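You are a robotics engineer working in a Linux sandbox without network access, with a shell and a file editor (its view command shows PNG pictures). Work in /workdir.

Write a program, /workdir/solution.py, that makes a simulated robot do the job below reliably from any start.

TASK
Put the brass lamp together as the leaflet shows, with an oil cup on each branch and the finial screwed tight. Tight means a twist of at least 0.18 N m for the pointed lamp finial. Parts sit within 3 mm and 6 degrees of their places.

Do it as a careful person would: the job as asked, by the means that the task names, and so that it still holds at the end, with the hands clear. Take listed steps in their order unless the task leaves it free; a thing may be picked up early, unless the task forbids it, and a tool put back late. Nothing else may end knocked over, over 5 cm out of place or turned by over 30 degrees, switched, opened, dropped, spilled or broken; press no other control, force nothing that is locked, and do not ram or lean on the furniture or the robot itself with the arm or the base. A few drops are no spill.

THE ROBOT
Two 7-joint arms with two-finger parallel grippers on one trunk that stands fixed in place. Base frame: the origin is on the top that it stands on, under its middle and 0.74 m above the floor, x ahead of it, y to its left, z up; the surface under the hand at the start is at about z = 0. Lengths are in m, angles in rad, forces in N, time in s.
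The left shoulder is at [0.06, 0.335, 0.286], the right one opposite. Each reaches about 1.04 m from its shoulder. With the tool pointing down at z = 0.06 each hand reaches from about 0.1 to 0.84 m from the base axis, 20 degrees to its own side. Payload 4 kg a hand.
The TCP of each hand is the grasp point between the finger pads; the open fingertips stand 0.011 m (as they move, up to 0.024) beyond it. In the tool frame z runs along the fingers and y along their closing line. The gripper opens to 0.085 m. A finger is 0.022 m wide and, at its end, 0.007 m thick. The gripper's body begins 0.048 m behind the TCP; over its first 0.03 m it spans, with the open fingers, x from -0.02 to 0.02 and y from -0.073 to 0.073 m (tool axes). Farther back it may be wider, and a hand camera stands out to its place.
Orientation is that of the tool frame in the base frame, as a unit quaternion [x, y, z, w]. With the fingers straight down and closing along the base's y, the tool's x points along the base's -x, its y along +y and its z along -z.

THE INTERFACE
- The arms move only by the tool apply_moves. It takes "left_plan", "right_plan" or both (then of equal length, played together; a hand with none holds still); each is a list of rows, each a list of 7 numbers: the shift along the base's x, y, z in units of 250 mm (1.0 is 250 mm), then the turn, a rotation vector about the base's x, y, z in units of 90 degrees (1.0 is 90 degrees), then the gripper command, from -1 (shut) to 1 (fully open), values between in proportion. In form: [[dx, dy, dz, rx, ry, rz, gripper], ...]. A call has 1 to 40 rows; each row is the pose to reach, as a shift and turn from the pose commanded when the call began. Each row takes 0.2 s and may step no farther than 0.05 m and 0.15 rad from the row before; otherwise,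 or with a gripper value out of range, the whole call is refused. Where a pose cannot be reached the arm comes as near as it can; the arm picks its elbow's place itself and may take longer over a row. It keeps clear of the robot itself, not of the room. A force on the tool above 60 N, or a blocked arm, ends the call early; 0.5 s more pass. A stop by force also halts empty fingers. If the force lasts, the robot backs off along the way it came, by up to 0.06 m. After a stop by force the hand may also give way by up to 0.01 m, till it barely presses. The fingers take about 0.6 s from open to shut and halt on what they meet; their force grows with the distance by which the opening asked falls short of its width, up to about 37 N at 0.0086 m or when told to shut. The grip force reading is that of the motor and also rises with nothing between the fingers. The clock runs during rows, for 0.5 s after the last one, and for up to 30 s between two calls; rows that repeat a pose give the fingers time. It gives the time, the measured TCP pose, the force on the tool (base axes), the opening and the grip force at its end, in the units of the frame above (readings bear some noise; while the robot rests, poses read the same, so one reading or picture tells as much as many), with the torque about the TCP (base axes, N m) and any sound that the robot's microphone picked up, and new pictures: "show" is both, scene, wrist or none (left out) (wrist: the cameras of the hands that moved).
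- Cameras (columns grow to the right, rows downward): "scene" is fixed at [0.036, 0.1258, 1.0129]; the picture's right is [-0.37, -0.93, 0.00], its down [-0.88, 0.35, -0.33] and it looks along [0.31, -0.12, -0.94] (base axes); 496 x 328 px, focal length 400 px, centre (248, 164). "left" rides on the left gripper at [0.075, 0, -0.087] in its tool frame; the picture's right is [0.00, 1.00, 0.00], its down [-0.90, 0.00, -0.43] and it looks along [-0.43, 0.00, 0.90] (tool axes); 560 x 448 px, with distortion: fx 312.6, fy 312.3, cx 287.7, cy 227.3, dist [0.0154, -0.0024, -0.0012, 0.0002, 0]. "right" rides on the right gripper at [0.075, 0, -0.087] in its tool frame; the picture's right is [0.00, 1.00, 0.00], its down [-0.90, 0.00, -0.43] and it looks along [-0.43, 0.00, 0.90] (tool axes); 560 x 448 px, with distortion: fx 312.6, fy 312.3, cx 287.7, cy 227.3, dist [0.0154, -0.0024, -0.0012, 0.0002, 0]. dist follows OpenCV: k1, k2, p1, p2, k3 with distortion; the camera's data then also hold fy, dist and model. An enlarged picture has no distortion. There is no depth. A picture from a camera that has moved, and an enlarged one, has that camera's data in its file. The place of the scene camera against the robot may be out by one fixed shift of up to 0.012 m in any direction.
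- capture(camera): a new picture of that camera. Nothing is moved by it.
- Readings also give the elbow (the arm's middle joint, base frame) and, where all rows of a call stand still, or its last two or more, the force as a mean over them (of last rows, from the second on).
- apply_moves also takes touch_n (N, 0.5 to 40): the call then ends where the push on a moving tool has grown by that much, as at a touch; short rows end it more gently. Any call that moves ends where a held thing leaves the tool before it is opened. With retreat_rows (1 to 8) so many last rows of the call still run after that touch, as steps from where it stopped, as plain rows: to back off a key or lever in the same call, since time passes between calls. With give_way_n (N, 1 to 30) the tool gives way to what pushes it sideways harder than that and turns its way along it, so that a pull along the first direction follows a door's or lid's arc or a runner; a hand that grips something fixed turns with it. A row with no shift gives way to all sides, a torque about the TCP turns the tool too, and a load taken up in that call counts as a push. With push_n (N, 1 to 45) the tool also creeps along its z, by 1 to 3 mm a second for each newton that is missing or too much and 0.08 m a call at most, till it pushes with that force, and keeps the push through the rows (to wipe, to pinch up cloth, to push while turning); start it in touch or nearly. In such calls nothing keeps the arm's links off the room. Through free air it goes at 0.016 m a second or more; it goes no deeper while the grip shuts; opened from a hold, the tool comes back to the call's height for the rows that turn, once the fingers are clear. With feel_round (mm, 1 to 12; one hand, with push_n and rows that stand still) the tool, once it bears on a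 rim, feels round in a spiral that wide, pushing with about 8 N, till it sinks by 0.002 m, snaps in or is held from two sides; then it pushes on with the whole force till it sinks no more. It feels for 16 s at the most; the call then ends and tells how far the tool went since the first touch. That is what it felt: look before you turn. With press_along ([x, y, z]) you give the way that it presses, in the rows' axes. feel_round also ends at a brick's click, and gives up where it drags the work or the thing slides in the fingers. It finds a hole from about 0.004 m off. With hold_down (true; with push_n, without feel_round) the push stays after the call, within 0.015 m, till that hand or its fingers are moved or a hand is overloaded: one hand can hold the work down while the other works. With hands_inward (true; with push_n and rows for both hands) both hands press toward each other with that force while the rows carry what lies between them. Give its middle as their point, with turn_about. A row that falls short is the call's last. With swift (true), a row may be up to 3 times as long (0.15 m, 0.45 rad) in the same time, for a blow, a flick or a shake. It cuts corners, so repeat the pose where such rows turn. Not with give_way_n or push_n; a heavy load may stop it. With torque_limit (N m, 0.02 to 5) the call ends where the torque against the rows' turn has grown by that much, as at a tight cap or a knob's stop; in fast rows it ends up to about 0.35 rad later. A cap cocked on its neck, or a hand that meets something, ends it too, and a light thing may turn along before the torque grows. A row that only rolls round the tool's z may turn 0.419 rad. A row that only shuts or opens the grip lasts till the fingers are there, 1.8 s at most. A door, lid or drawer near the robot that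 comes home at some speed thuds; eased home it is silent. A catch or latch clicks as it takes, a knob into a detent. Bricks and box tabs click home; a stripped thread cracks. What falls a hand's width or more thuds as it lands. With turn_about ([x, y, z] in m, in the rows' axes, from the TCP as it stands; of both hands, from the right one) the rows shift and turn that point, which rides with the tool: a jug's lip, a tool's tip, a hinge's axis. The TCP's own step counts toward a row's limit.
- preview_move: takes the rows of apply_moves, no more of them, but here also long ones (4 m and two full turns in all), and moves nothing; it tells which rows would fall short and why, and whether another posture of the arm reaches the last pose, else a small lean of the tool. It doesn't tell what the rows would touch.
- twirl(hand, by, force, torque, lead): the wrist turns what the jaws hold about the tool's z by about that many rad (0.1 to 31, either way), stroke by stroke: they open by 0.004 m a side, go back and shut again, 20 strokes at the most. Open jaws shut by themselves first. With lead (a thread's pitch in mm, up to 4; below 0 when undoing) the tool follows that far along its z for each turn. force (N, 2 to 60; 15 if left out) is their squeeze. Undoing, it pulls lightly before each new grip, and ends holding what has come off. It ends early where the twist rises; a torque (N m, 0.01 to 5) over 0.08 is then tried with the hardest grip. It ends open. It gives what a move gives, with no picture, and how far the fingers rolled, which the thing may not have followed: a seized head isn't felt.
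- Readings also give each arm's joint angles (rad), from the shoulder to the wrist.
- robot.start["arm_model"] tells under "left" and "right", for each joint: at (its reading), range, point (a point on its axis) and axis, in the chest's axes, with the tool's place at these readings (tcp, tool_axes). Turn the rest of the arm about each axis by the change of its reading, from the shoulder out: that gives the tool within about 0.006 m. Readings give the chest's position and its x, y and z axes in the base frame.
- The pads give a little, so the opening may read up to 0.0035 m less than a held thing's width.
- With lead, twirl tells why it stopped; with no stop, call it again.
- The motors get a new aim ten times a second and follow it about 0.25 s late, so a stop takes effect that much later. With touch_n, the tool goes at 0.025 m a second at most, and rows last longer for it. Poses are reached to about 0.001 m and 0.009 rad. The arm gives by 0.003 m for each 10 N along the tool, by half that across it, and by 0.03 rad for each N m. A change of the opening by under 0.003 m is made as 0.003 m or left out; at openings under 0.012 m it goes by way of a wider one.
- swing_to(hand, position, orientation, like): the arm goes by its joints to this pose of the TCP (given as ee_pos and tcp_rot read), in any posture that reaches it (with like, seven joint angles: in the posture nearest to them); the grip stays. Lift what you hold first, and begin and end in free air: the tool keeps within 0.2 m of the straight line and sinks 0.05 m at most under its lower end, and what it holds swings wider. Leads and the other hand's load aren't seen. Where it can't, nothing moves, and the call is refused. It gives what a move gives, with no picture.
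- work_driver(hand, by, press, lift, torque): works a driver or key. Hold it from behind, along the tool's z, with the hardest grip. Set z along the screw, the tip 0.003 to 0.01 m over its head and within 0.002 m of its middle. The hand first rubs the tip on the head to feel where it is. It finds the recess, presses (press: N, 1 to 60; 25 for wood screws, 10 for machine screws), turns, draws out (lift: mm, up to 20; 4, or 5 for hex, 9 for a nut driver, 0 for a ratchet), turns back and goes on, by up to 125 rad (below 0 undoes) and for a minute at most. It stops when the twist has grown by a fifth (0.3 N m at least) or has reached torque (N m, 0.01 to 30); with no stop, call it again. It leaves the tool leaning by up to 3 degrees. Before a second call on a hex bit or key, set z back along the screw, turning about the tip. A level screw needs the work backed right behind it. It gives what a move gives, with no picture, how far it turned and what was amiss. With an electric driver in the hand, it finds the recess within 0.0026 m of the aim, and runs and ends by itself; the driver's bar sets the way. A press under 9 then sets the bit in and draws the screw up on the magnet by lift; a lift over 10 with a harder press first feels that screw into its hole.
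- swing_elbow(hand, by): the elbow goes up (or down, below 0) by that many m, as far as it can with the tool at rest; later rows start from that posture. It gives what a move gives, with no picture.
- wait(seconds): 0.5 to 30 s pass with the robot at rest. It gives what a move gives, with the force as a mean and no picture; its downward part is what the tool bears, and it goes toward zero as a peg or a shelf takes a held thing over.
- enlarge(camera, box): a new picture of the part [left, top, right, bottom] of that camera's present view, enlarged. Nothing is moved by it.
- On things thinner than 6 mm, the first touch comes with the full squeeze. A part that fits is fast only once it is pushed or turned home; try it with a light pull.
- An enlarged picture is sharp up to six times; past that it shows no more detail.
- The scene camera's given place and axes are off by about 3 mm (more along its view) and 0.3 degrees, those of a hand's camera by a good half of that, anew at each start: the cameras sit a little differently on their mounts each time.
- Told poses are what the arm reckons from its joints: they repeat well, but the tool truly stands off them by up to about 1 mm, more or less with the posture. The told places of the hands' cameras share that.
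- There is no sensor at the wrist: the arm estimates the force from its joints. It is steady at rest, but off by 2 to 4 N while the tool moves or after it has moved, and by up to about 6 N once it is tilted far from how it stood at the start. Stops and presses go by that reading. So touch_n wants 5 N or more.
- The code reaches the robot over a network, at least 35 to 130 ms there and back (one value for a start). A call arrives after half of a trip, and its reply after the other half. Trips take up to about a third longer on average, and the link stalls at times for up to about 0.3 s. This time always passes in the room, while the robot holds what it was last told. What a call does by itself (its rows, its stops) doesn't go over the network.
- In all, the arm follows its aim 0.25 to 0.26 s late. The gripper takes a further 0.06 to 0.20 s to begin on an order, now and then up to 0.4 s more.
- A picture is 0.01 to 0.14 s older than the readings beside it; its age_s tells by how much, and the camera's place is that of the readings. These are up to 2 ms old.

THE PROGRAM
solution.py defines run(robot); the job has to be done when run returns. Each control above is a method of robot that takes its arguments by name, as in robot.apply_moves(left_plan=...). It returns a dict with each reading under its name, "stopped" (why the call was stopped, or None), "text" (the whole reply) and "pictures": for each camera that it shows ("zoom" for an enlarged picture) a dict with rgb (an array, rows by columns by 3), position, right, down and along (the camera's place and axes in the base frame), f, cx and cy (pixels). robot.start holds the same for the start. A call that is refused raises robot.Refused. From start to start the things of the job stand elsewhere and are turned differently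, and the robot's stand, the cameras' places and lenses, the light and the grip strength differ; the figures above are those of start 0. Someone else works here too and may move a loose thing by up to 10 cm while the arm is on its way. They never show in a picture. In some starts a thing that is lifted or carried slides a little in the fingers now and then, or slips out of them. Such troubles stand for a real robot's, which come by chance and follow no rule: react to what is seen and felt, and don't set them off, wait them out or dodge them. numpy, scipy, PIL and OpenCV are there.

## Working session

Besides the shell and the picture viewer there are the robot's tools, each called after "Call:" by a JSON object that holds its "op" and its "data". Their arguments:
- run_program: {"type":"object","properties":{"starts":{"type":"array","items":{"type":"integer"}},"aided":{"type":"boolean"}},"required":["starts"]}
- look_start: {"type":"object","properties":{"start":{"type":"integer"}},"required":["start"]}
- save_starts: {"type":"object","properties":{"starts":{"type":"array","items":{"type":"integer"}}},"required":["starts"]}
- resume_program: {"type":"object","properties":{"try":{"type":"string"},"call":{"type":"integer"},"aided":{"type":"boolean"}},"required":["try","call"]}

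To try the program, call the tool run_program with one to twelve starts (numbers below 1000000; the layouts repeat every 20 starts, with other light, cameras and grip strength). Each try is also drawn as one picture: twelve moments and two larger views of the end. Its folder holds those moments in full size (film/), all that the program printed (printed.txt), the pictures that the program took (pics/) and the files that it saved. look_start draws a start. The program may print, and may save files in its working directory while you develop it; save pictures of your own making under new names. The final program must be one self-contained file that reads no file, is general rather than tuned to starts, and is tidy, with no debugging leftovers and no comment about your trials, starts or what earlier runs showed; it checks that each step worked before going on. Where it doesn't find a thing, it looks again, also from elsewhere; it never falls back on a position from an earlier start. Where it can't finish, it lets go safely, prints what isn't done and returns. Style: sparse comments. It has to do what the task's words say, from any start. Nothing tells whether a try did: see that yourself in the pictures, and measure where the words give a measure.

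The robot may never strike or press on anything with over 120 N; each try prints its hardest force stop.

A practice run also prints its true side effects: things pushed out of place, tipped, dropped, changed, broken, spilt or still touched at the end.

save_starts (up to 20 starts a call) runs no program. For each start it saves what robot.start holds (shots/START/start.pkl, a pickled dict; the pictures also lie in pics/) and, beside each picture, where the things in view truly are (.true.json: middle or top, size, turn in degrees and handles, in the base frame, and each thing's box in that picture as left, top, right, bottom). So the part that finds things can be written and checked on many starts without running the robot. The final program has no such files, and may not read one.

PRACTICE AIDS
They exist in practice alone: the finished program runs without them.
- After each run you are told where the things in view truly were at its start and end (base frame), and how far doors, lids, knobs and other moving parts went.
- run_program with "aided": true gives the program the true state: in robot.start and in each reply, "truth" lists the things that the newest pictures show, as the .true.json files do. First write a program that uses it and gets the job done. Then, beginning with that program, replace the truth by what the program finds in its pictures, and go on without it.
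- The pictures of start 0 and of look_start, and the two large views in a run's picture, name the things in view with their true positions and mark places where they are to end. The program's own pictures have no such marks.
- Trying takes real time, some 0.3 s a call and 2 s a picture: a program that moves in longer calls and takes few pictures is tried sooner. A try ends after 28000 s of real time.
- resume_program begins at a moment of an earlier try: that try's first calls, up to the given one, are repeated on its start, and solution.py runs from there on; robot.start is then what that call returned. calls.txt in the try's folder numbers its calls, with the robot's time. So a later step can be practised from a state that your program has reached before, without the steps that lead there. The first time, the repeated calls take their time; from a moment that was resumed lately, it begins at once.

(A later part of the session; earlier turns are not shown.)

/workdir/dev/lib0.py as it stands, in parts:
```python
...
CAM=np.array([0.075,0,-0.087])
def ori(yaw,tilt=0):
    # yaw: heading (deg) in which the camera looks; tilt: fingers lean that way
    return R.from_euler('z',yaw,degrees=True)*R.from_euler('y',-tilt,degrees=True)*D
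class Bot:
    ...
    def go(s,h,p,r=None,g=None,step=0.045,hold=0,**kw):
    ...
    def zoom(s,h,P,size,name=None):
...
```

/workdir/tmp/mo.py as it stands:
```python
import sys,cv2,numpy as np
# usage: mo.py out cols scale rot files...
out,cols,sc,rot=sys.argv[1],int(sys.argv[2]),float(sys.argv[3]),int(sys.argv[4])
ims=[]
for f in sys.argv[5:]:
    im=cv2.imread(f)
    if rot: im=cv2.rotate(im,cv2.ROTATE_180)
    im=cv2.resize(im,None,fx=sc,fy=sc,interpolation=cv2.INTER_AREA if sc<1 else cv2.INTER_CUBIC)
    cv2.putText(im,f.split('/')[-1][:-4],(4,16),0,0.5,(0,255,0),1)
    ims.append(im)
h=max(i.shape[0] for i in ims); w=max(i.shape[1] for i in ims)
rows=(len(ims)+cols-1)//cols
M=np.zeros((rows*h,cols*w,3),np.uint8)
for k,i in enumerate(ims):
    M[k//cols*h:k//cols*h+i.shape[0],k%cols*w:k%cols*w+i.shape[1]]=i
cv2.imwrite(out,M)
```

View /workdir/tmp/a.png

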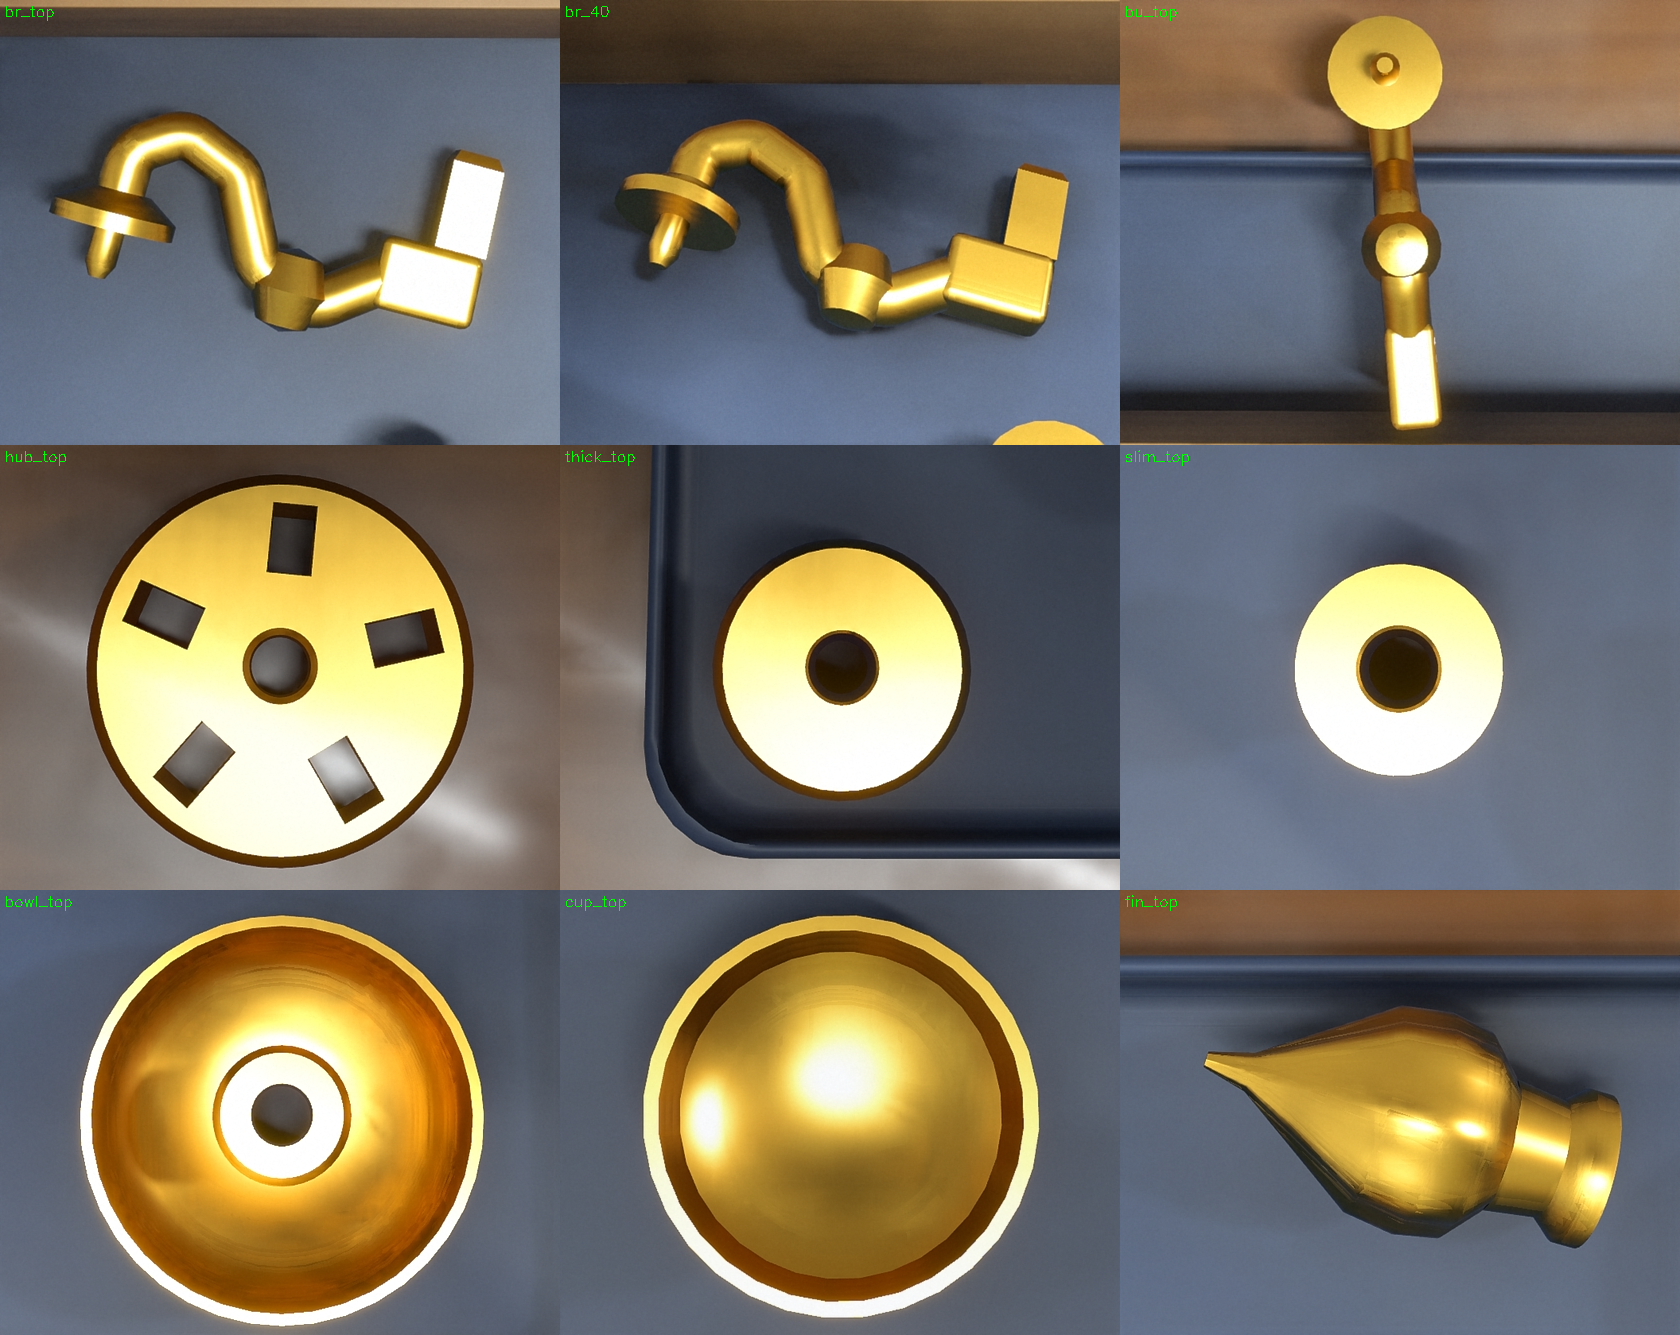

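```bash
cd /workdir; cat > tmp/k.py <<'E'
import pickle,numpy as np
from scipy.spatial.transform import Rotation as R
np.set_printoptions(precision=4,suppress=True,linewidth=150)
for s in (0,5):
  d=pickle.load(open(f'shots/{s}/start.pkl','rb'))
  for h in('left','right'):
    m=d['arm_model'][h]; P=np.array(m['point']);A=np.array(m['axis']);T=np.array(m['tcp']);X=np.array(m['tool_axes'])
    for j in range(7):
        r=R.from_rotvec(-m['at'][j]*A[j]/np.linalg.norm(A[j])); c=P[j].copy()
        P[j+1:]=r.apply(P[j+1:]-c)+c; A[j+1:]=r.apply(A[j+1:]) if j<6 else A[j+1:]; T=r.apply(T-c)+c; X=r.apply(X)
    print(h); print(np.c_[P,A]); print(T,X.ravel())
E
python3 tmp/k.py | head -40; cat runs/004_start0/calls.txt | tr '\n' ';'
```

```text
left
[[ 0.06    0.33   -0.1283  0.      0.     -1.    ]
 [ 0.06    0.3354  0.      0.0001  1.      0.    ]
 [ 0.06    0.3417  0.2104  0.      0.      1.    ]
 [ 0.06    0.3354  0.4208  0.0001  0.9999 -0.    ]
 [ 0.06    0.329   0.6293  0.0001 -0.      1.    ]
 [ 0.06    0.3289  0.7351  0.      1.     -0.    ]
 [ 0.06    0.3286  0.9026  0.0001  0.0001  1.    ]]
[0.06   0.3286 1.0446] [-1.      0.0001 -0.     -0.     -1.      0.0001  0.0001  0.0001  1.    ]
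right
[[ 0.06   -0.33   -0.1283  0.      0.      1.    ]
 [ 0.06   -0.3354 -0.     -0.0001  1.      0.    ]
 [ 0.06   -0.3418  0.2104 -0.      0.     -1.    ]
 [ 0.0601 -0.3354  0.4208  0.      1.      0.    ]
 [ 0.0601 -0.3291  0.6292 -0.     -0.     -1.    ]
 [ 0.06   -0.3289  0.735  -0.0001  1.      0.    ]
 [ 0.06   -0.3287  0.9024  0.      0.0001 -1.    ]]
[ 0.0601 -0.3288  1.0445] [-1.     -0.0001 -0.      0.0001 -1.     -0.0001 -0.     -0.0001  1.    ]
left
[[ 0.06    0.33   -0.1283  0.      0.     -1.    ]
 [ 0.06    0.3354 -0.      0.0001  1.      0.    ]
 [ 0.06    0.3418  0.2104 -0.      0.0001  1.    ]
 [ 0.06    0.3354  0.4208  0.0001  1.      0.    ]
 [ 0.06    0.329   0.6293 -0.0001 -0.      1.    ]
 [ 0.06    0.3288  0.7352  0.0001  1.      0.0001]
 [ 0.06    0.3286  0.9027 -0.0001 -0.0001  1.    ]]
[0.06   0.3286 1.0447] [-1.      0.0001 -0.0001 -0.0001 -1.     -0.0001 -0.0001 -0.0001  1.    ]
right
[[ 0.06   -0.33   -0.1283  0.      0.      1.    ]
 [ 0.0601 -0.3354  0.      0.      1.      0.    ]
 [ 0.06   -0.3418  0.2104  0.     -0.     -1.    ]
 [ 0.06   -0.3354  0.4208  0.      1.      0.    ]
 [ 0.06   -0.329   0.6291 -0.      0.0001 -1.    ]
 [ 0.06   -0.3288  0.7352 -0.      1.     -0.    ]
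 [ 0.0601 -0.3286  0.9026 -0.0001 -0.     -1.    ]]
[ 0.0601 -0.3286  1.0447] [-1.     -0.0001  0.0001  0.0001 -1.      0.      0.0001  0.      1.    ]
1 3.4 s apply_moves;2 4.9 s apply_moves;3 6.9 s apply_moves;4 7.0 s enlarge;5 8.4 s apply_moves;6 8.5 s enlarge;7 10.2 s apply_moves;8 10.3 s enlarge;9 13.3 s apply_moves;10 13.4 s enlarge;11 14.2 s apply_moves;12 15.0 s apply_moves;13 15.1 s enlarge;14 15.3 s enlarge;15 15.4 s enlarge;16 17.6 s apply_moves;17 19.6 s apply_moves;18 19.7 s enlarge;19 21.2 s apply_moves;20 21.3 s enlarge;21 23.1 s apply_moves;22 23.2 s enlarge;23 24.6 s apply_moves;24 24.8 s enlarge;25 26.4 s apply_moves;26 26.5 s enlarge;27 27.9 s apply_moves;28 28.0 s enlarge;
```

```bash
cd /workdir; cat >> dev/lib0.py <<'E'

SH={'left':np.array([0.06,0.335,0.286]),'right':np.array([0.06,-0.335,0.286])}
SG={'left':np.array([-1,1,1,1,1,1,1.]),'right':np.array([1,1,-1,1,-1,1,-1.])}
L1,L2,L3=0.4208,0.3143,0.3095
LO=np.array([-3.054,-2.199,-3.054,0.035,-3.054,-2.042,-3.054]); HI=np.array([3.054,2.199,3.054,2.531,3.054,2.042,3.054])
def ik(h,p,r,psi,flip=False):
    M=r.as_matrix(); W=p-L3*M[:,2]-SH[h]; d=np.linalg.norm(W); u=W/d
    c4=(d*d-L1*L1-L2*L2)/(2*L1*L2)
    if abs(c4)>1: return None
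    t4=np.arccos(c4); a=(d*d+L1*L1-L2*L2)/(2*d); rr=np.sqrt(L1*L1-a*a)
    up=np.array([0,0,1.])-u*u[2]; up/=np.linalg.norm(up); sd=np.cross(u,up)
    n=up*np.cos(psi)+sd*np.sin(psi); E=a*u+rr*n
    z=E/L1; y=np.cross(n,u); R3=np.c_[np.cross(y,z),y,z]
    t123=R.from_matrix(R3).as_euler('ZYZ')
    Rw=(R.from_matrix(R3)*R.from_euler('y',t4)).inv()*r*R.from_euler('z',np.pi)
    t567=Rw.as_euler('ZYZ')
    if flip: t567=np.array([t567[0]+np.pi,-t567[1],t567[2]+np.pi])
    t=np.r_[t123,t4,(t567+np.pi)%(2*np.pi)-np.pi]
    return t*SG[h]
def best_ik(h,p,r):
    best=(-9,None)
    for psi in np.linspace(-1.2,1.2,13):
        for fl in (False,True):
            q=ik(h,np.array(p,float),r,psi,fl)
            if q is None: continue
            m=min((q-LO).min(),(HI-q).min(),0.3)-0.1*abs(psi)-0.1*fl
            if m>best[0]: best=(m,q)
    return best
def swing(s,h,p,r,q=None):
    if q is None: m,q=best_ik(h,p,r)
    t=s.o['clock']
    try: o=s.r.swing_to(hand=h,position=list(map(float,p)),orientation=list(r.as_quat()),like=list(q))
    except s.r.Refused as e:
        print('REFUSED',e); return None
    s.o=o; s.cmd[h]=(np.array(p,float),r)
    print('swing',h,np.round(p,3),'like',q.round(2),'got',np.round(o[h+'_joint angles'],2),'err',np.round(np.array(o[h+'_ee_pos'])-p,4),round(o['clock']-t,1),o['stopped'])
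    return o
Bot.swing=swing
def campose(P,yaw,tilt,ang,dist):
    r=ori(yaw,tilt); a=np.radians(ang)
    return np.array(P)-dist*r.apply([-np.sin(a),0,np.cos(a)])-r.apply(CAM),r
E
cat > tmp/t.py <<'E'
import sys; sys.path.insert(0,'/workdir/dev')
from lib0 import *
np.set_printoptions(precision=2,suppress=True,linewidth=150)
for psi in (-.5,0,.5): print(ik('left',np.array([0.4279, 0.1706, 0.3151]),D,psi), ik('right',np.array([0.4992, -0.2143, 0.2959]),D,psi))
for h in('left','right'):
  for yaw in range(-180,180,30):
    p,r=campose([0.292,0.084,0.11],yaw,64.5,25.5,0.25); print(h,yaw,p,best_ik(h,p,r))
E
python3 tmp/t.py
```

```text
[-0.38  0.41 -1.17  1.57  0.38  1.42  2.32] [ 0.86  0.5   0.96  1.44 -0.41  1.41 -3.04]
[0.42 0.23 0.   1.57 0.   1.34 2.72] [ 0.27  0.36 -0.    1.44 -0.    1.33  2.87]
[ 1.22  0.41  1.17  1.57 -0.38  1.42  3.12] [-0.33  0.5  -0.96  1.44  0.41  1.41  2.5 ]
left -180 [0.43 0.08 0.14] (np.float64(-0.18405765420399556), array([ 0.31,  1.32, -0.21,  0.65, -0.29,  2.21, -0.52]))
left -150 [0.41 0.15 0.14] (np.float64(0.26584098561689506), array([-0.04,  1.08, -0.23,  1.27, -0.43,  1.76, -0.55]))
left -120 [0.36 0.2  0.14] (np.float64(0.3), array([-0.25,  0.87, -0.  ,  1.83, -0.71,  1.45, -0.31]))
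left -90 [0.29 0.22 0.14] (np.float64(0.13793510235122985), array([-0.63,  0.77,  0.  ,  2.39, -0.95,  1.11,  0.02]))
left -60 [0.22 0.2  0.14] (np.float64(-0.49532574076996694), array([-1.37,  1.36, -0.  ,  3.03, -1.88,  0.68,  1.6 ]))
left -30 [0.17 0.15 0.14] (np.float64(-0.37066945833321885), array([ 2.83,  1.09,  0.  ,  2.9 ,  1.45,  0.74, -0.97]))
left 0 [0.15 0.08 0.14] (np.float64(0.22253437385729358), array([2.21, 0.77, 0.  , 2.31, 0.91, 1.16, 0.05]))
left 30 [0.17 0.01 0.14] (np.float64(0.3), array([1.85, 0.89, 0.  , 1.75, 0.68, 1.5 , 0.34]))
left 60 [ 0.22 -0.04  0.14] (np.float64(0.2302048605581662), array([1.83, 1.19, 0.65, 1.18, 0.15, 1.75, 0.8 ]))
left 90 [ 0.29 -0.06  0.14] (np.float64(-0.259267536043263), array([1.28, 1.36, 0.2 , 0.54, 0.27, 2.28, 0.51]))
left 120 [ 0.36 -0.04  0.14] (-9, None)
left 150 [0.41 0.01 0.14] (-9, None)
right -180 [0.43 0.08 0.14] (-9, None)
right -150 [0.41 0.15 0.14] (-9, None)
right -120 [0.36 0.2  0.14] (-9, None)
right -90 [0.29 0.22 0.14] (-9, None)
right -60 [0.22 0.2  0.14] (-9, None)
right -30 [0.17 0.15 0.14] (np.float64(0.27949459531264287), array([1.87, 1.17, 0.22, 1.03, 0.62, 1.74, 0.77]))
right 0 [0.15 0.08 0.14] (np.float64(0.3), array([ 1.99,  0.87, -0.  ,  1.82,  1.01,  1.34,  0.42]))
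right 30 [0.17 0.01 0.14] (np.float64(0.01323973008110313), array([ 2.13,  0.78, -0.  ,  2.52,  1.61,  1.13, -0.18]))
right 60 [ 0.22 -0.04  0.14] (-9, None)
right 90 [ 0.29 -0.06  0.14] (np.float64(-0.034879671745925656), array([ 0.  ,  0.8 , -0.  ,  2.57, -1.68,  1.14,  0.24]))
right 120 [ 0.36 -0.04  0.14] (np.float64(0.3), array([ 0.13,  0.86, -0.  ,  1.87, -1.04,  1.31, -0.39]))
right 150 [0.41 0.01 0.14] (np.float64(0.27999999999999997), array([ 0.24,  1.14, -0.22,  1.09, -0.63,  1.7 , -0.75]))
```

```bash
cd /workdir; cat > solution.py <<'E'
import sys; sys.path.insert(0,'/workdir/dev')
from lib0 import *
def run(robot):
    b=Bot(robot)
    b.go('left',[0.40,0.35,0.33],D); b.go('right',[0.33,-0.25,0.30],D)
    P=[0.292,0.084,0.11]
    p,r=campose(P,-115,70,19.5,0.25)
    b.swing('left',p+[0.03,0.06,0.15],r); b.go('left',p+[0.0,0.0,0.0],r,hold=1)
    b.zoom('left',P,0.22,'foot_side'); b.zoom('left',[0.292,0.084,0.18],0.05,'foot_tip'); b.zoom('left',[0.292,0.084,0.02],0.11,'foot_base')
    S=np.array([0.30,-0.14,0.30])
    def show(n,dz,sz):
        b.go('right',S,ori(-20))
        P=S+[0,0,dz]
        p,r=campose(P,-110,80,10,0.25); b.go('left',p,r,hold=1); b.zoom('left',P,sz,n+'_side')
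        p,r=campose(P,-110,100,20,0.25); b.go('left',p,r,hold=1); b.zoom('left',P,sz,n+'_below')
    b.go('left',p+[0.0,0.0,0.18],r)
    b.go('right',S,ori(-110))
    P=S+[0,0,0.05]
    p,r=campose(P,-110,80,10,0.35); b.go('left',p,r,hold=1)
    for g in (1,0,-1):
        b.go('right',S,g=g,hold=4); print(b.o['right_finger_gap']); b.zoom('left',P,0.22,'grip_front%d'%(g+1))
    b.go('right',S,ori(-20),hold=1); b.zoom('left',P,0.22,'grip_side0')
    b.go('right',S,g=1,hold=4); b.zoom('left',P,0.22,'grip_side2')
    for n,P,top,sz,yaw in [('thick',[0.234,-0.11],0.06,0.075,0),('hub',[0.146,-0.201],0.02,0.07,-20),('slim',[0.346,-0.261],0.054,0.07,20),('bowl',[0.248,-0.312],0.024,0.07,-30),('cup',[0.354,-0.179],0.032,0.05,0)]:
        tl=-22 if n in('hub','bowl') else 0
        z=top+0.012
        r=ori(yaw)
        if n=='hub': r=ori(-20)
        b.go('right',P+[0.2],r,g=0.9); 
        m,q=best_ik('right',np.array(P+[z]),r); print(n,m)
        if m<0: continue
        b.go('right',P+[z],r); b.go('right',P+[z],g=-1,hold=4); print(n,b.o['right_finger_gap'],b.o['right_ft_force'])
        b.go('right',P+[0.2]); show(n,-0.012-(top-0.004)/2,sz); print(b.o['right_ft_force'])
        b.go('right',P+[0.2],r); b.go('right',P+[z+0.001],step=0.02); b.go('right',P+[z+0.001],g=0.9,hold=3); b.go('right',P+[0.2])
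E
```

```text
(no output)
```

Call:
{"op": "run_program", "data": {"starts": [0], "aided": true}}

```text
start 0: the program ran to its end; ended at 92 s after 61 calls; force stops 0; side effects: none; picture: runs/005_start0/film.png
truly, at the start (base frame, m): lamp foot middle [0.292, 0.084, 0.097], turned 23.0 degrees; thick lamp stem middle [0.234, -0.11, 0.032], turned 169.0 degrees; five-slot lamp hub middle [0.146, -0.201, 0.01], turned 13.0 degrees; slim lamp stem middle [0.346, -0.261, 0.029], turned 150.0 degrees; wide oil bowl middle [0.248, -0.312, 0.014], turned -90.0 degrees; lamp branch middle [0.258, 0.422, 0.021], turned 177.0 degrees; small oil cup middle [0.354, -0.179, 0.018], turned 85.0 degrees; lamp branch middle [0.404, 0.369, 0.026], turned 6.0 degrees; small oil cup middle [0.283, -0.196, 0.018], turned 101.0 degrees; lamp branch middle [0.293, 0.329, 0.013], turned 76.0 degrees; small oil cup middle [0.333, -0.332, 0.018], turned -90.0 degrees; lamp branch middle [0.208, 0.293, 0.019], turned 8.0 degrees; small oil cup middle [0.391, -0.059, 0.014], turned 98.0 degrees; lamp branch middle [0.409, 0.269, 0.014], turned 143.0 degrees; small oil cup middle [0.418, -0.302, 0.018], turned -90.0 degrees; pointed lamp finial middle [0.441, -0.215, 0.019], turned -106.0 degrees
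truly, at the end (base frame, m): lamp foot middle [0.292, 0.084, 0.097], turned 23.0 degrees; thick lamp stem middle [0.234, -0.11, 0.032], turned 169.0 degrees; five-slot lamp hub middle [0.146, -0.201, 0.01], turned 13.0 degrees; slim lamp stem middle [0.347, -0.261, 0.029], turned 145.0 degrees; wide oil bowl middle [0.248, -0.312, 0.014], turned -90.0 degrees; lamp branch middle [0.258, 0.422, 0.021], turned 177.0 degrees; small oil cup middle [0.354, -0.18, 0.018], turned 81.0 degrees; lamp branch middle [0.404, 0.369, 0.026], turned 6.0 degrees; small oil cup middle [0.283, -0.196, 0.018], turned 101.0 degrees; lamp branch middle [0.293, 0.329, 0.013], turned 76.0 degrees; small oil cup middle [0.333, -0.332, 0.018], turned -90.0 degrees; lamp branch middle [0.208, 0.293, 0.019], turned 8.0 degrees; small oil cup middle [0.391, -0.059, 0.014], turned 98.0 degrees; lamp branch middle [0.409, 0.269, 0.014], turned 143.0 degrees; small oil cup middle [0.418, -0.302, 0.018], turned -90.0 degrees; pointed lamp finial middle [0.439, -0.215, 0.019], turned -149.0 degrees
swing left [0.382 0.273 0.303] like [-0.8   0.73 -0.6   1.65 -0.53  1.68 -0.81] got [-0.78  0.73 -0.55  1.64 -0.53  1.7  -0.78] err [-0.0002 -0.     -0.    ] 11.8 None
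0.0851
0.0429
0.0
thick 0.1812241315873484
thick 0.0314 [1.2, -1.2, 1.5]
[-0.9, -1.3, -2.4]
hub -0.24915994878994896
slim 0.18880107428604334
slim 0.0227 [-0.1, -0.3, 0.4]
[-0.2, -0.6, 0.1]
bowl -0.14571723925684266
cup 0.3
cup 0.0403 [-0.7, -1.3, 1.2]
[-0.4, -0.3, 0.5]
```

```bash
cd /workdir/runs/005_start0; python3 /workdir/tmp/mo.py /workdir/tmp/a.png 3 1 1 foot_side.png foot_tip.png foot_base.png thick_side.png slim_side.png cup_side.png thick_below.png slim_below.png cup_below.png; python3 /workdir/tmp/mo.py /workdir/tmp/b.png 3 1 1 grip_*.png
```

```text
(no output)
```

View /workdir/tmp/a.png

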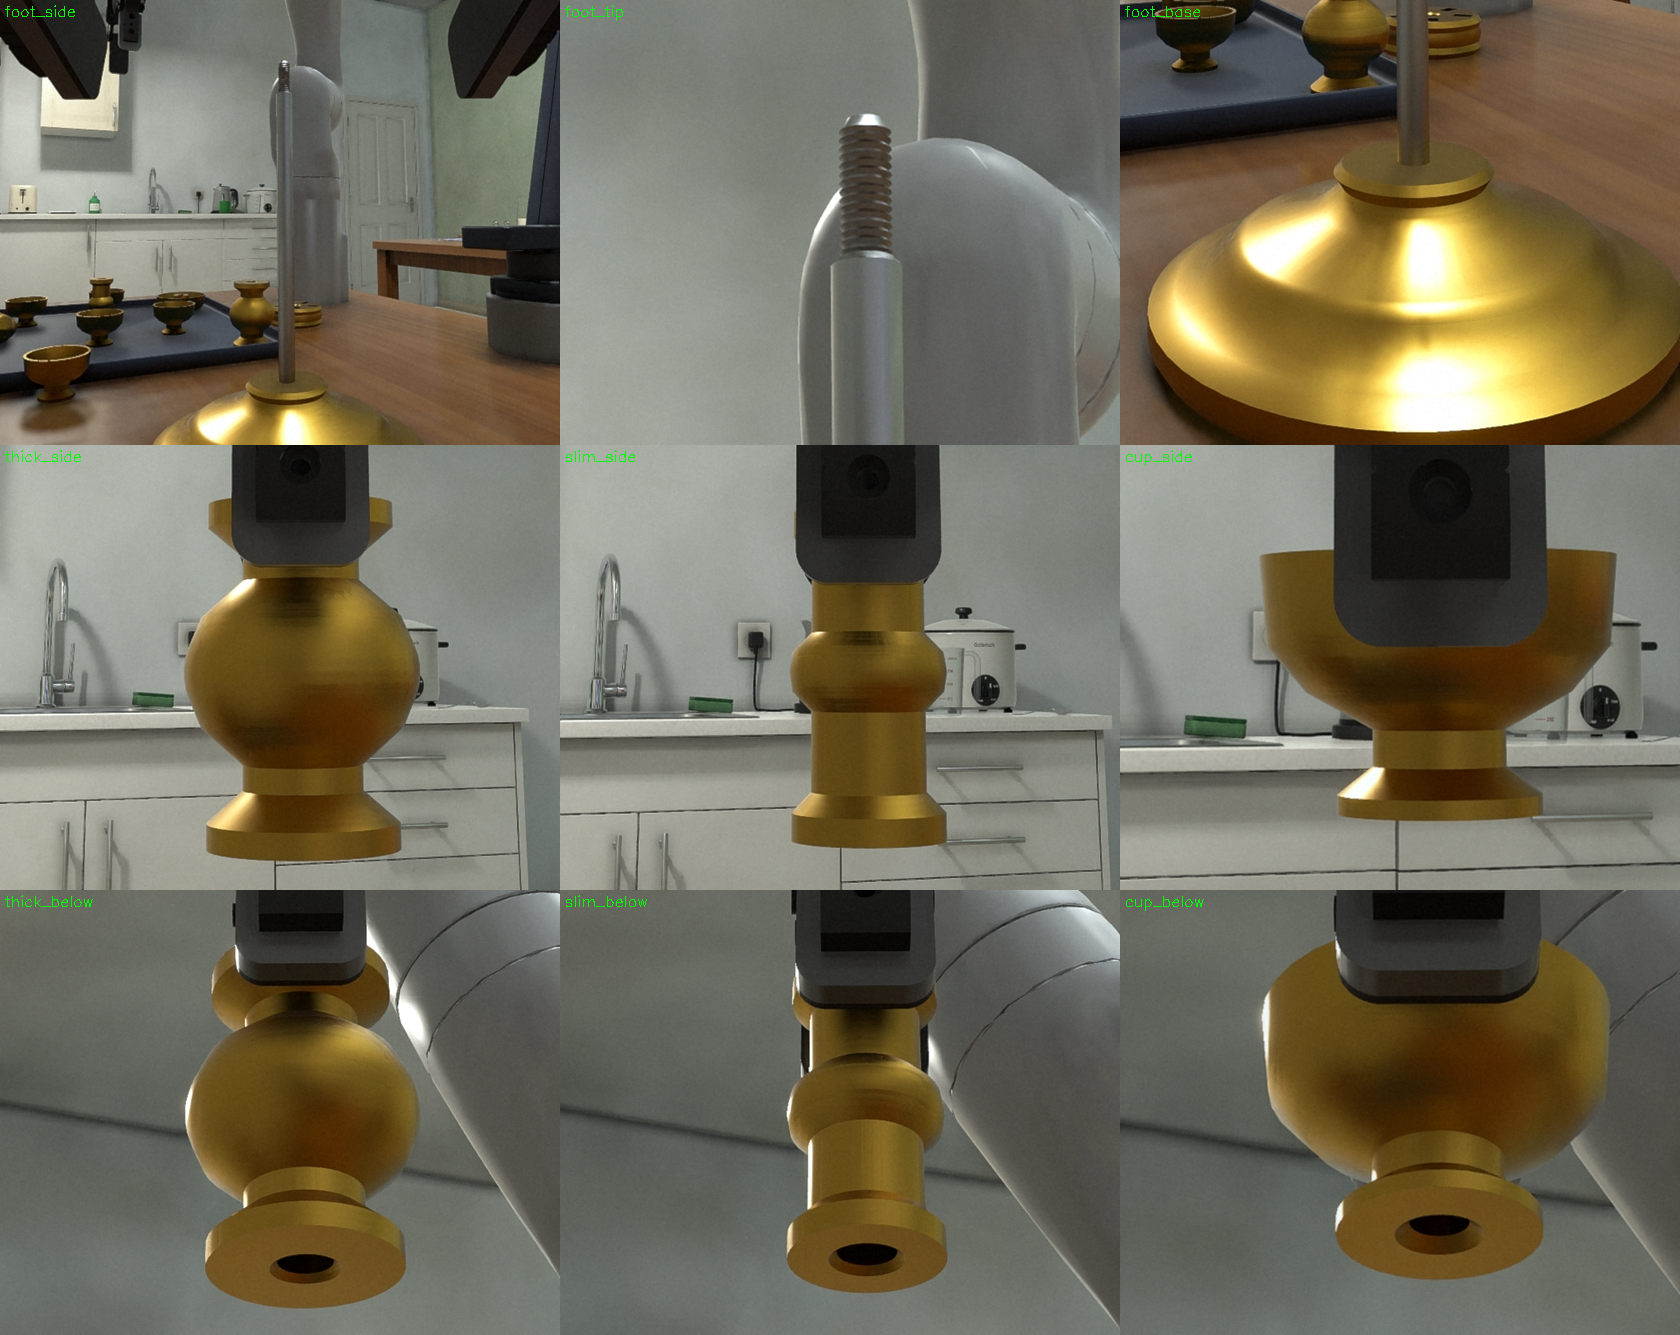

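View /workdir/tmp/b.png

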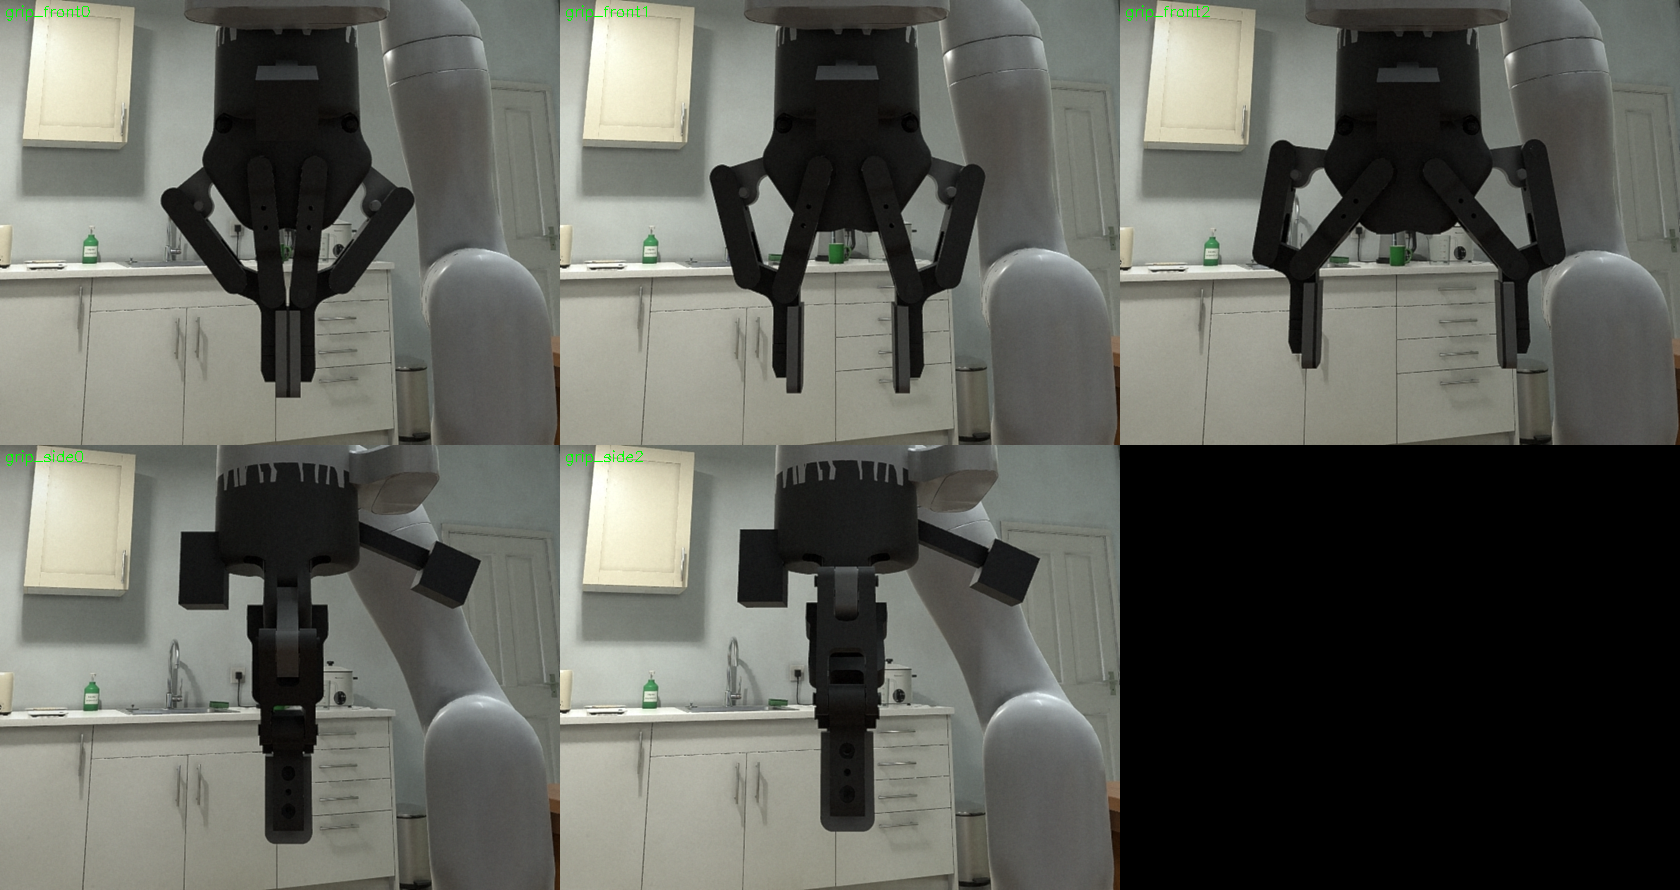

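```bash
cd /workdir; cat > tmp/rect.py <<'E'
import pickle,numpy as np,cv2
from scipy.spatial.transform import Rotation as R
def rect(pic,O,U,V,ur,vr,ppm,grid=5,label=''):
    us=np.arange(ur[0],ur[1],1/ppm); vs=np.arange(vr[1],vr[0],-1/ppm)
    P=np.array(O)+1e-3*(us[None,:,None]*np.array(U)+vs[:,None,None]*np.array(V))-pic['position']
    z=P@pic['along']; mx=pic['cx']+pic['f']*(P@pic['right'])/z-0.5; my=pic['cy']+pic['f']*(P@pic['down'])/z-0.5
    im=cv2.remap(pic['rgb'],mx.astype('f4'),my.astype('f4'),cv2.INTER_CUBIC)[:,:,::-1].copy()
    im=(255*(im/255.)**0.7).astype('u1')
    ov=im.copy()
    for u in range(int(np.ceil(ur[0]/grid))*grid,ur[1],grid):
        x=int(round((u-ur[0])*ppm)); cv2.line(ov,(x,0),(x,im.shape[0]),(255,255,0),1)
    for v in range(int(np.ceil(vr[0]/grid))*grid,vr[1],grid):
        y=int(round((vr[1]-v)*ppm)); cv2.line(ov,(0,y),(im.shape[1],y),(255,255,0),1)
    im=cv2.addWeighted(im,0.7,ov,0.3,0)
    for u in range(int(np.ceil(ur[0]/grid/2))*grid*2,ur[1],grid*2): cv2.putText(im,str(u),(int((u-ur[0])*ppm),12),0,0.4,(0,0,255),1)
    for v in range(int(np.ceil(vr[0]/grid/2))*grid*2,vr[1],grid*2): cv2.putText(im,str(v),(0,int((vr[1]-v)*ppm)),0,0.4,(0,0,255),1)
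    return im
def L(n): return pickle.load(open(n+'.pkl','rb'))
def hcat(ims):
    h=max(i.shape[0] for i in ims)
    return np.hstack([np.pad(i,((0,h-i.shape[0]),(0,4),(0,0))) for i in ims])
E
cat > tmp/t.py <<'E'
import sys; sys.path.insert(0,'tmp')
from rect import *
ims=[]
for n,hh,w in (('thick',56,24),('slim',50,16),('cup',28,24)):
    pic,o=L('runs/005_start0/'+n+'_side'); O=np.array(o['right_ee_pos'])-[0,0,0.012+hh/1000]
    d=O-pic['position']; U=np.cross(d,[0,0,1]); U/=np.linalg.norm(U); print(pic['position'],O)
    ims.append(rect(pic,O,U,[0,0,1],(-w,w),(-5,62),12))
A=hcat(ims)
ims=[]
for n in ('grip_front0','grip_front2','grip_side0'):
    pic,o=L('runs/005_start0/'+n); O=np.array(o['right_ee_pos']); M=R.from_quat(o['right_tcp_rot']).as_matrix()
    ims.append(rect(pic,O,M[:,1] if 'front' in n else M[:,0],-M[:,2],(-80,80) if 'front' in n else (-65,105),(-30,175),3.2,10))
B=hcat(ims)
cv2.imwrite('tmp/a.png',A); cv2.imwrite('tmp/b.png',B)
E
python3 tmp/t.py
```

```text
Traceback (most recent call last):
  File "/workdir/tmp/t.py", line 5, in <module>
    pic,o=L('runs/005_start0/'+n+'_side'); O=np.array(o['right_ee_pos'])-[0,0,0.012+hh/1000]
                                                      ~^^^^^^^^^^^^^^^^
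KeyError: 'right_ee_pos'
```

View /workdir/tmp/a.png

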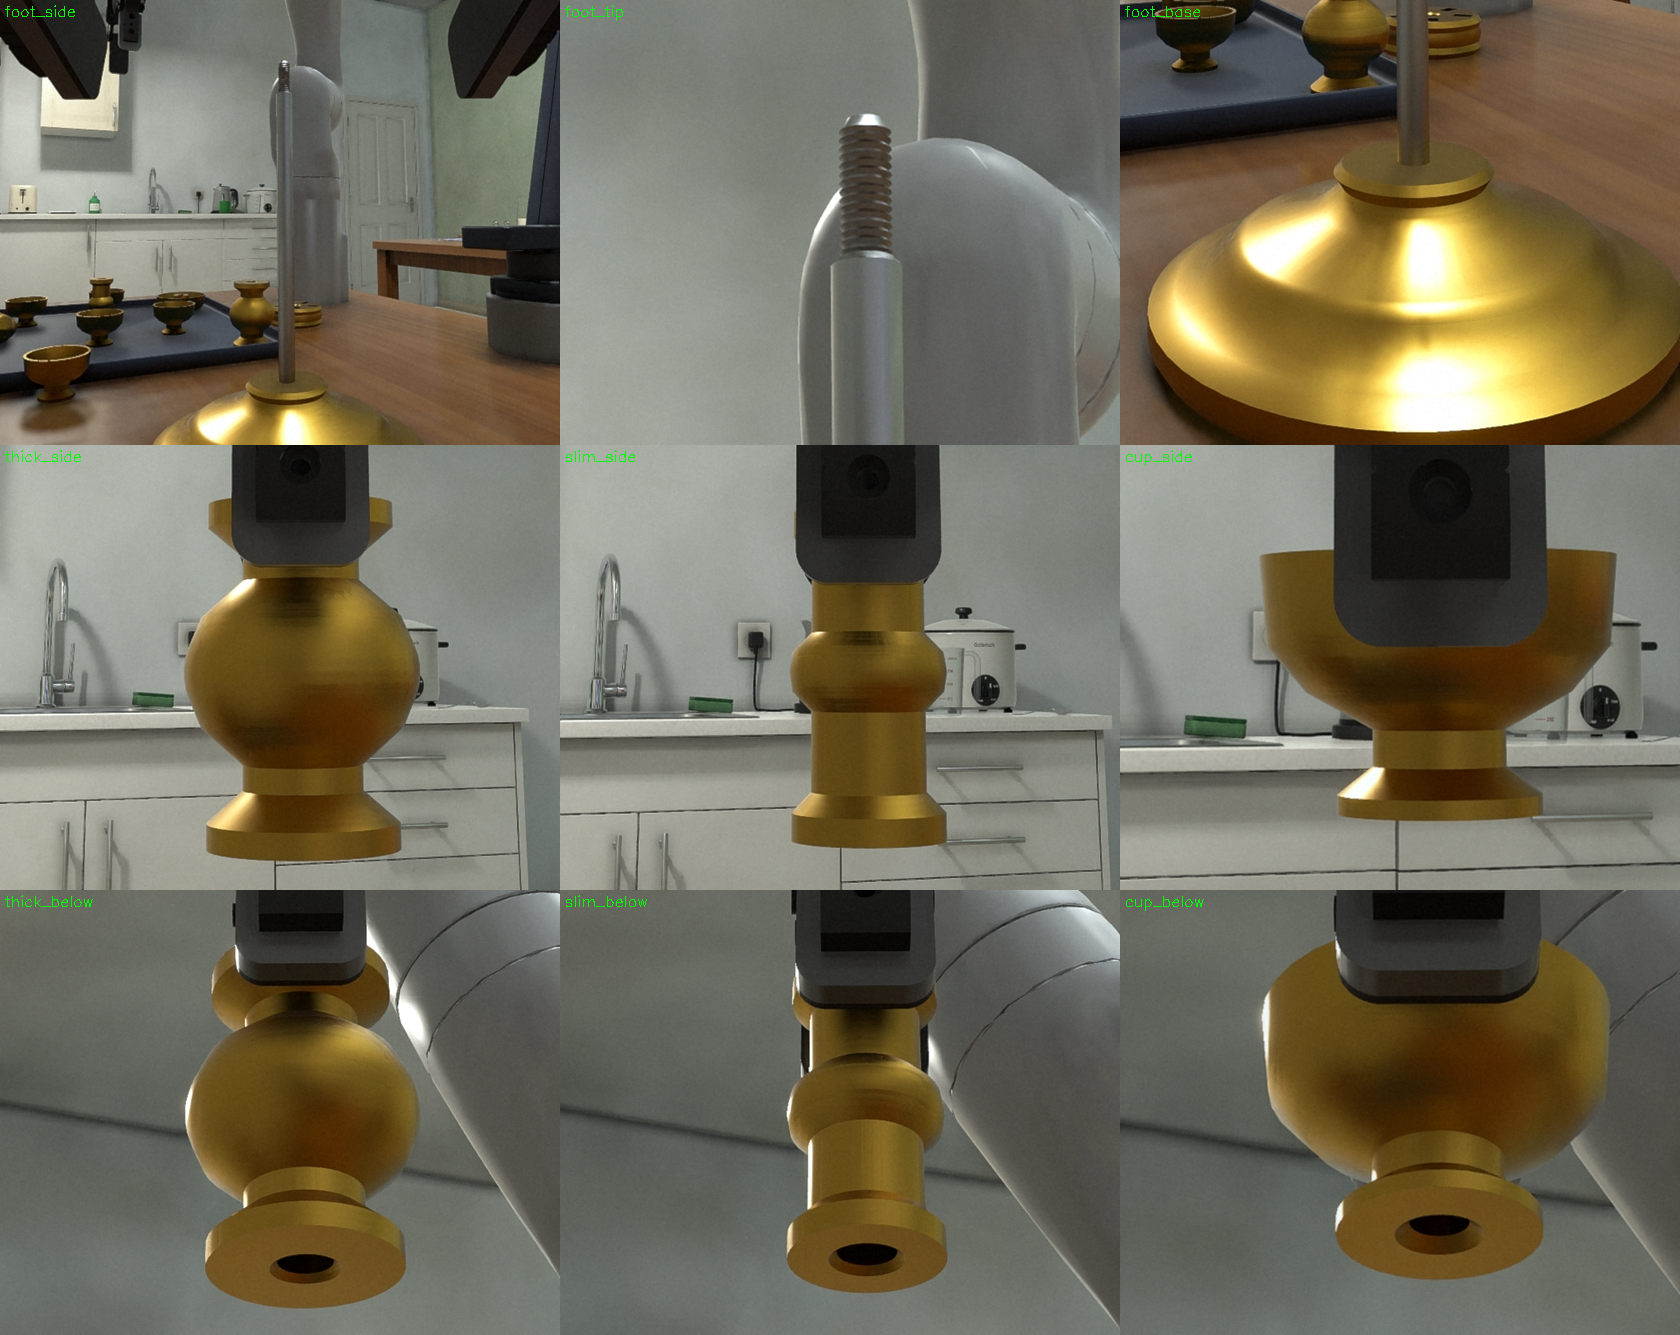

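View /workdir/tmp/b.png

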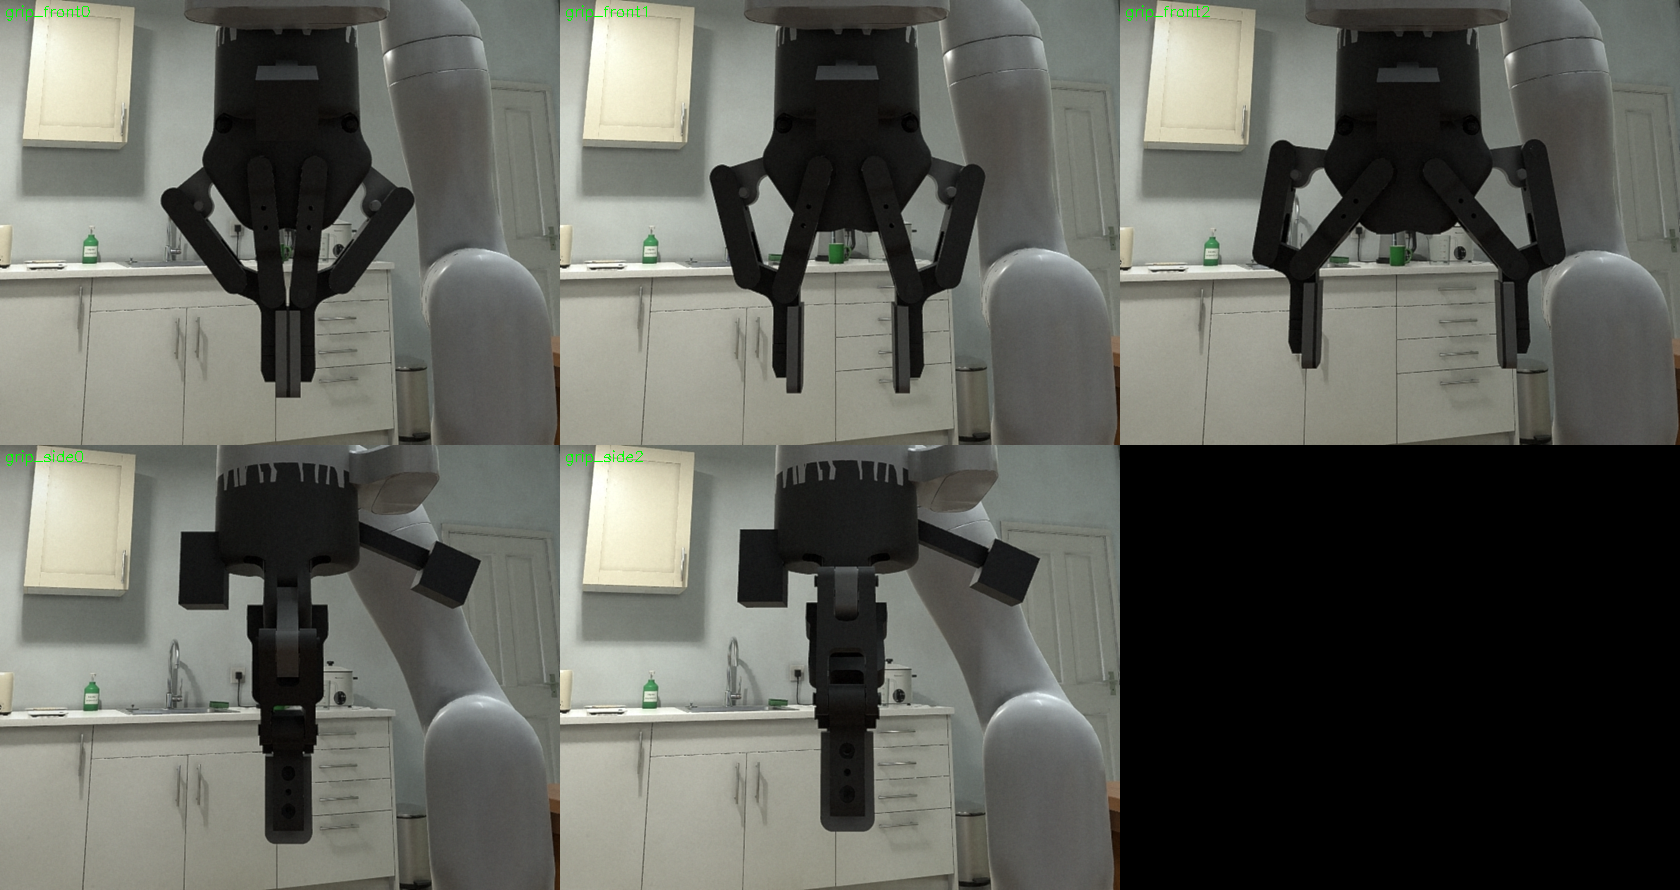

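```bash
cd /workdir; cat > tmp/t.py <<'E'
import sys; sys.path.insert(0,'tmp'); sys.path.insert(0,'dev')
from rect import *
from lib0 import ori
S=np.array([0.30,-0.14,0.30])
ims=[]
for n,hh,w in (('thick',56,24),('slim',50,16),('cup',28,24)):
    pic,o=L('runs/005_start0/'+n+'_side'); O=S-[0,0,0.012+hh/1000]
    d=O-pic['position']; U=np.cross(d,[0,0,1]); U/=np.linalg.norm(U); print(pic['position'],O)
    ims.append(rect(pic,O,U,[0,0,1],(-w,w),(-5,62),11))
A=hcat(ims)
ims=[]
for n in ('grip_front0','grip_front2','grip_side0'):
    pic,o=L('runs/005_start0/'+n); O=S; M=ori(-110 if 'front' in n else -20).as_matrix()
    ims.append(rect(pic,O,M[:,1] if 'front' in n else M[:,0],-M[:,2],(-80,80) if 'front' in n else (-65,105),(-30,175),2.9,10))
B=hcat(ims)
w=max(A.shape[1],B.shape[1])
cv2.imwrite('tmp/a.png',np.vstack([np.pad(i,((0,0),(0,w-i.shape[1]),(0,0))) for i in (A,B)]))
E
python3 tmp/t.py
```

```text
[0.3852 0.0961 0.2602] [ 0.3   -0.14   0.232]
[0.3849 0.0966 0.2629] [ 0.3   -0.14   0.238]
[0.385  0.0962 0.2742] [ 0.3  -0.14  0.26]
```

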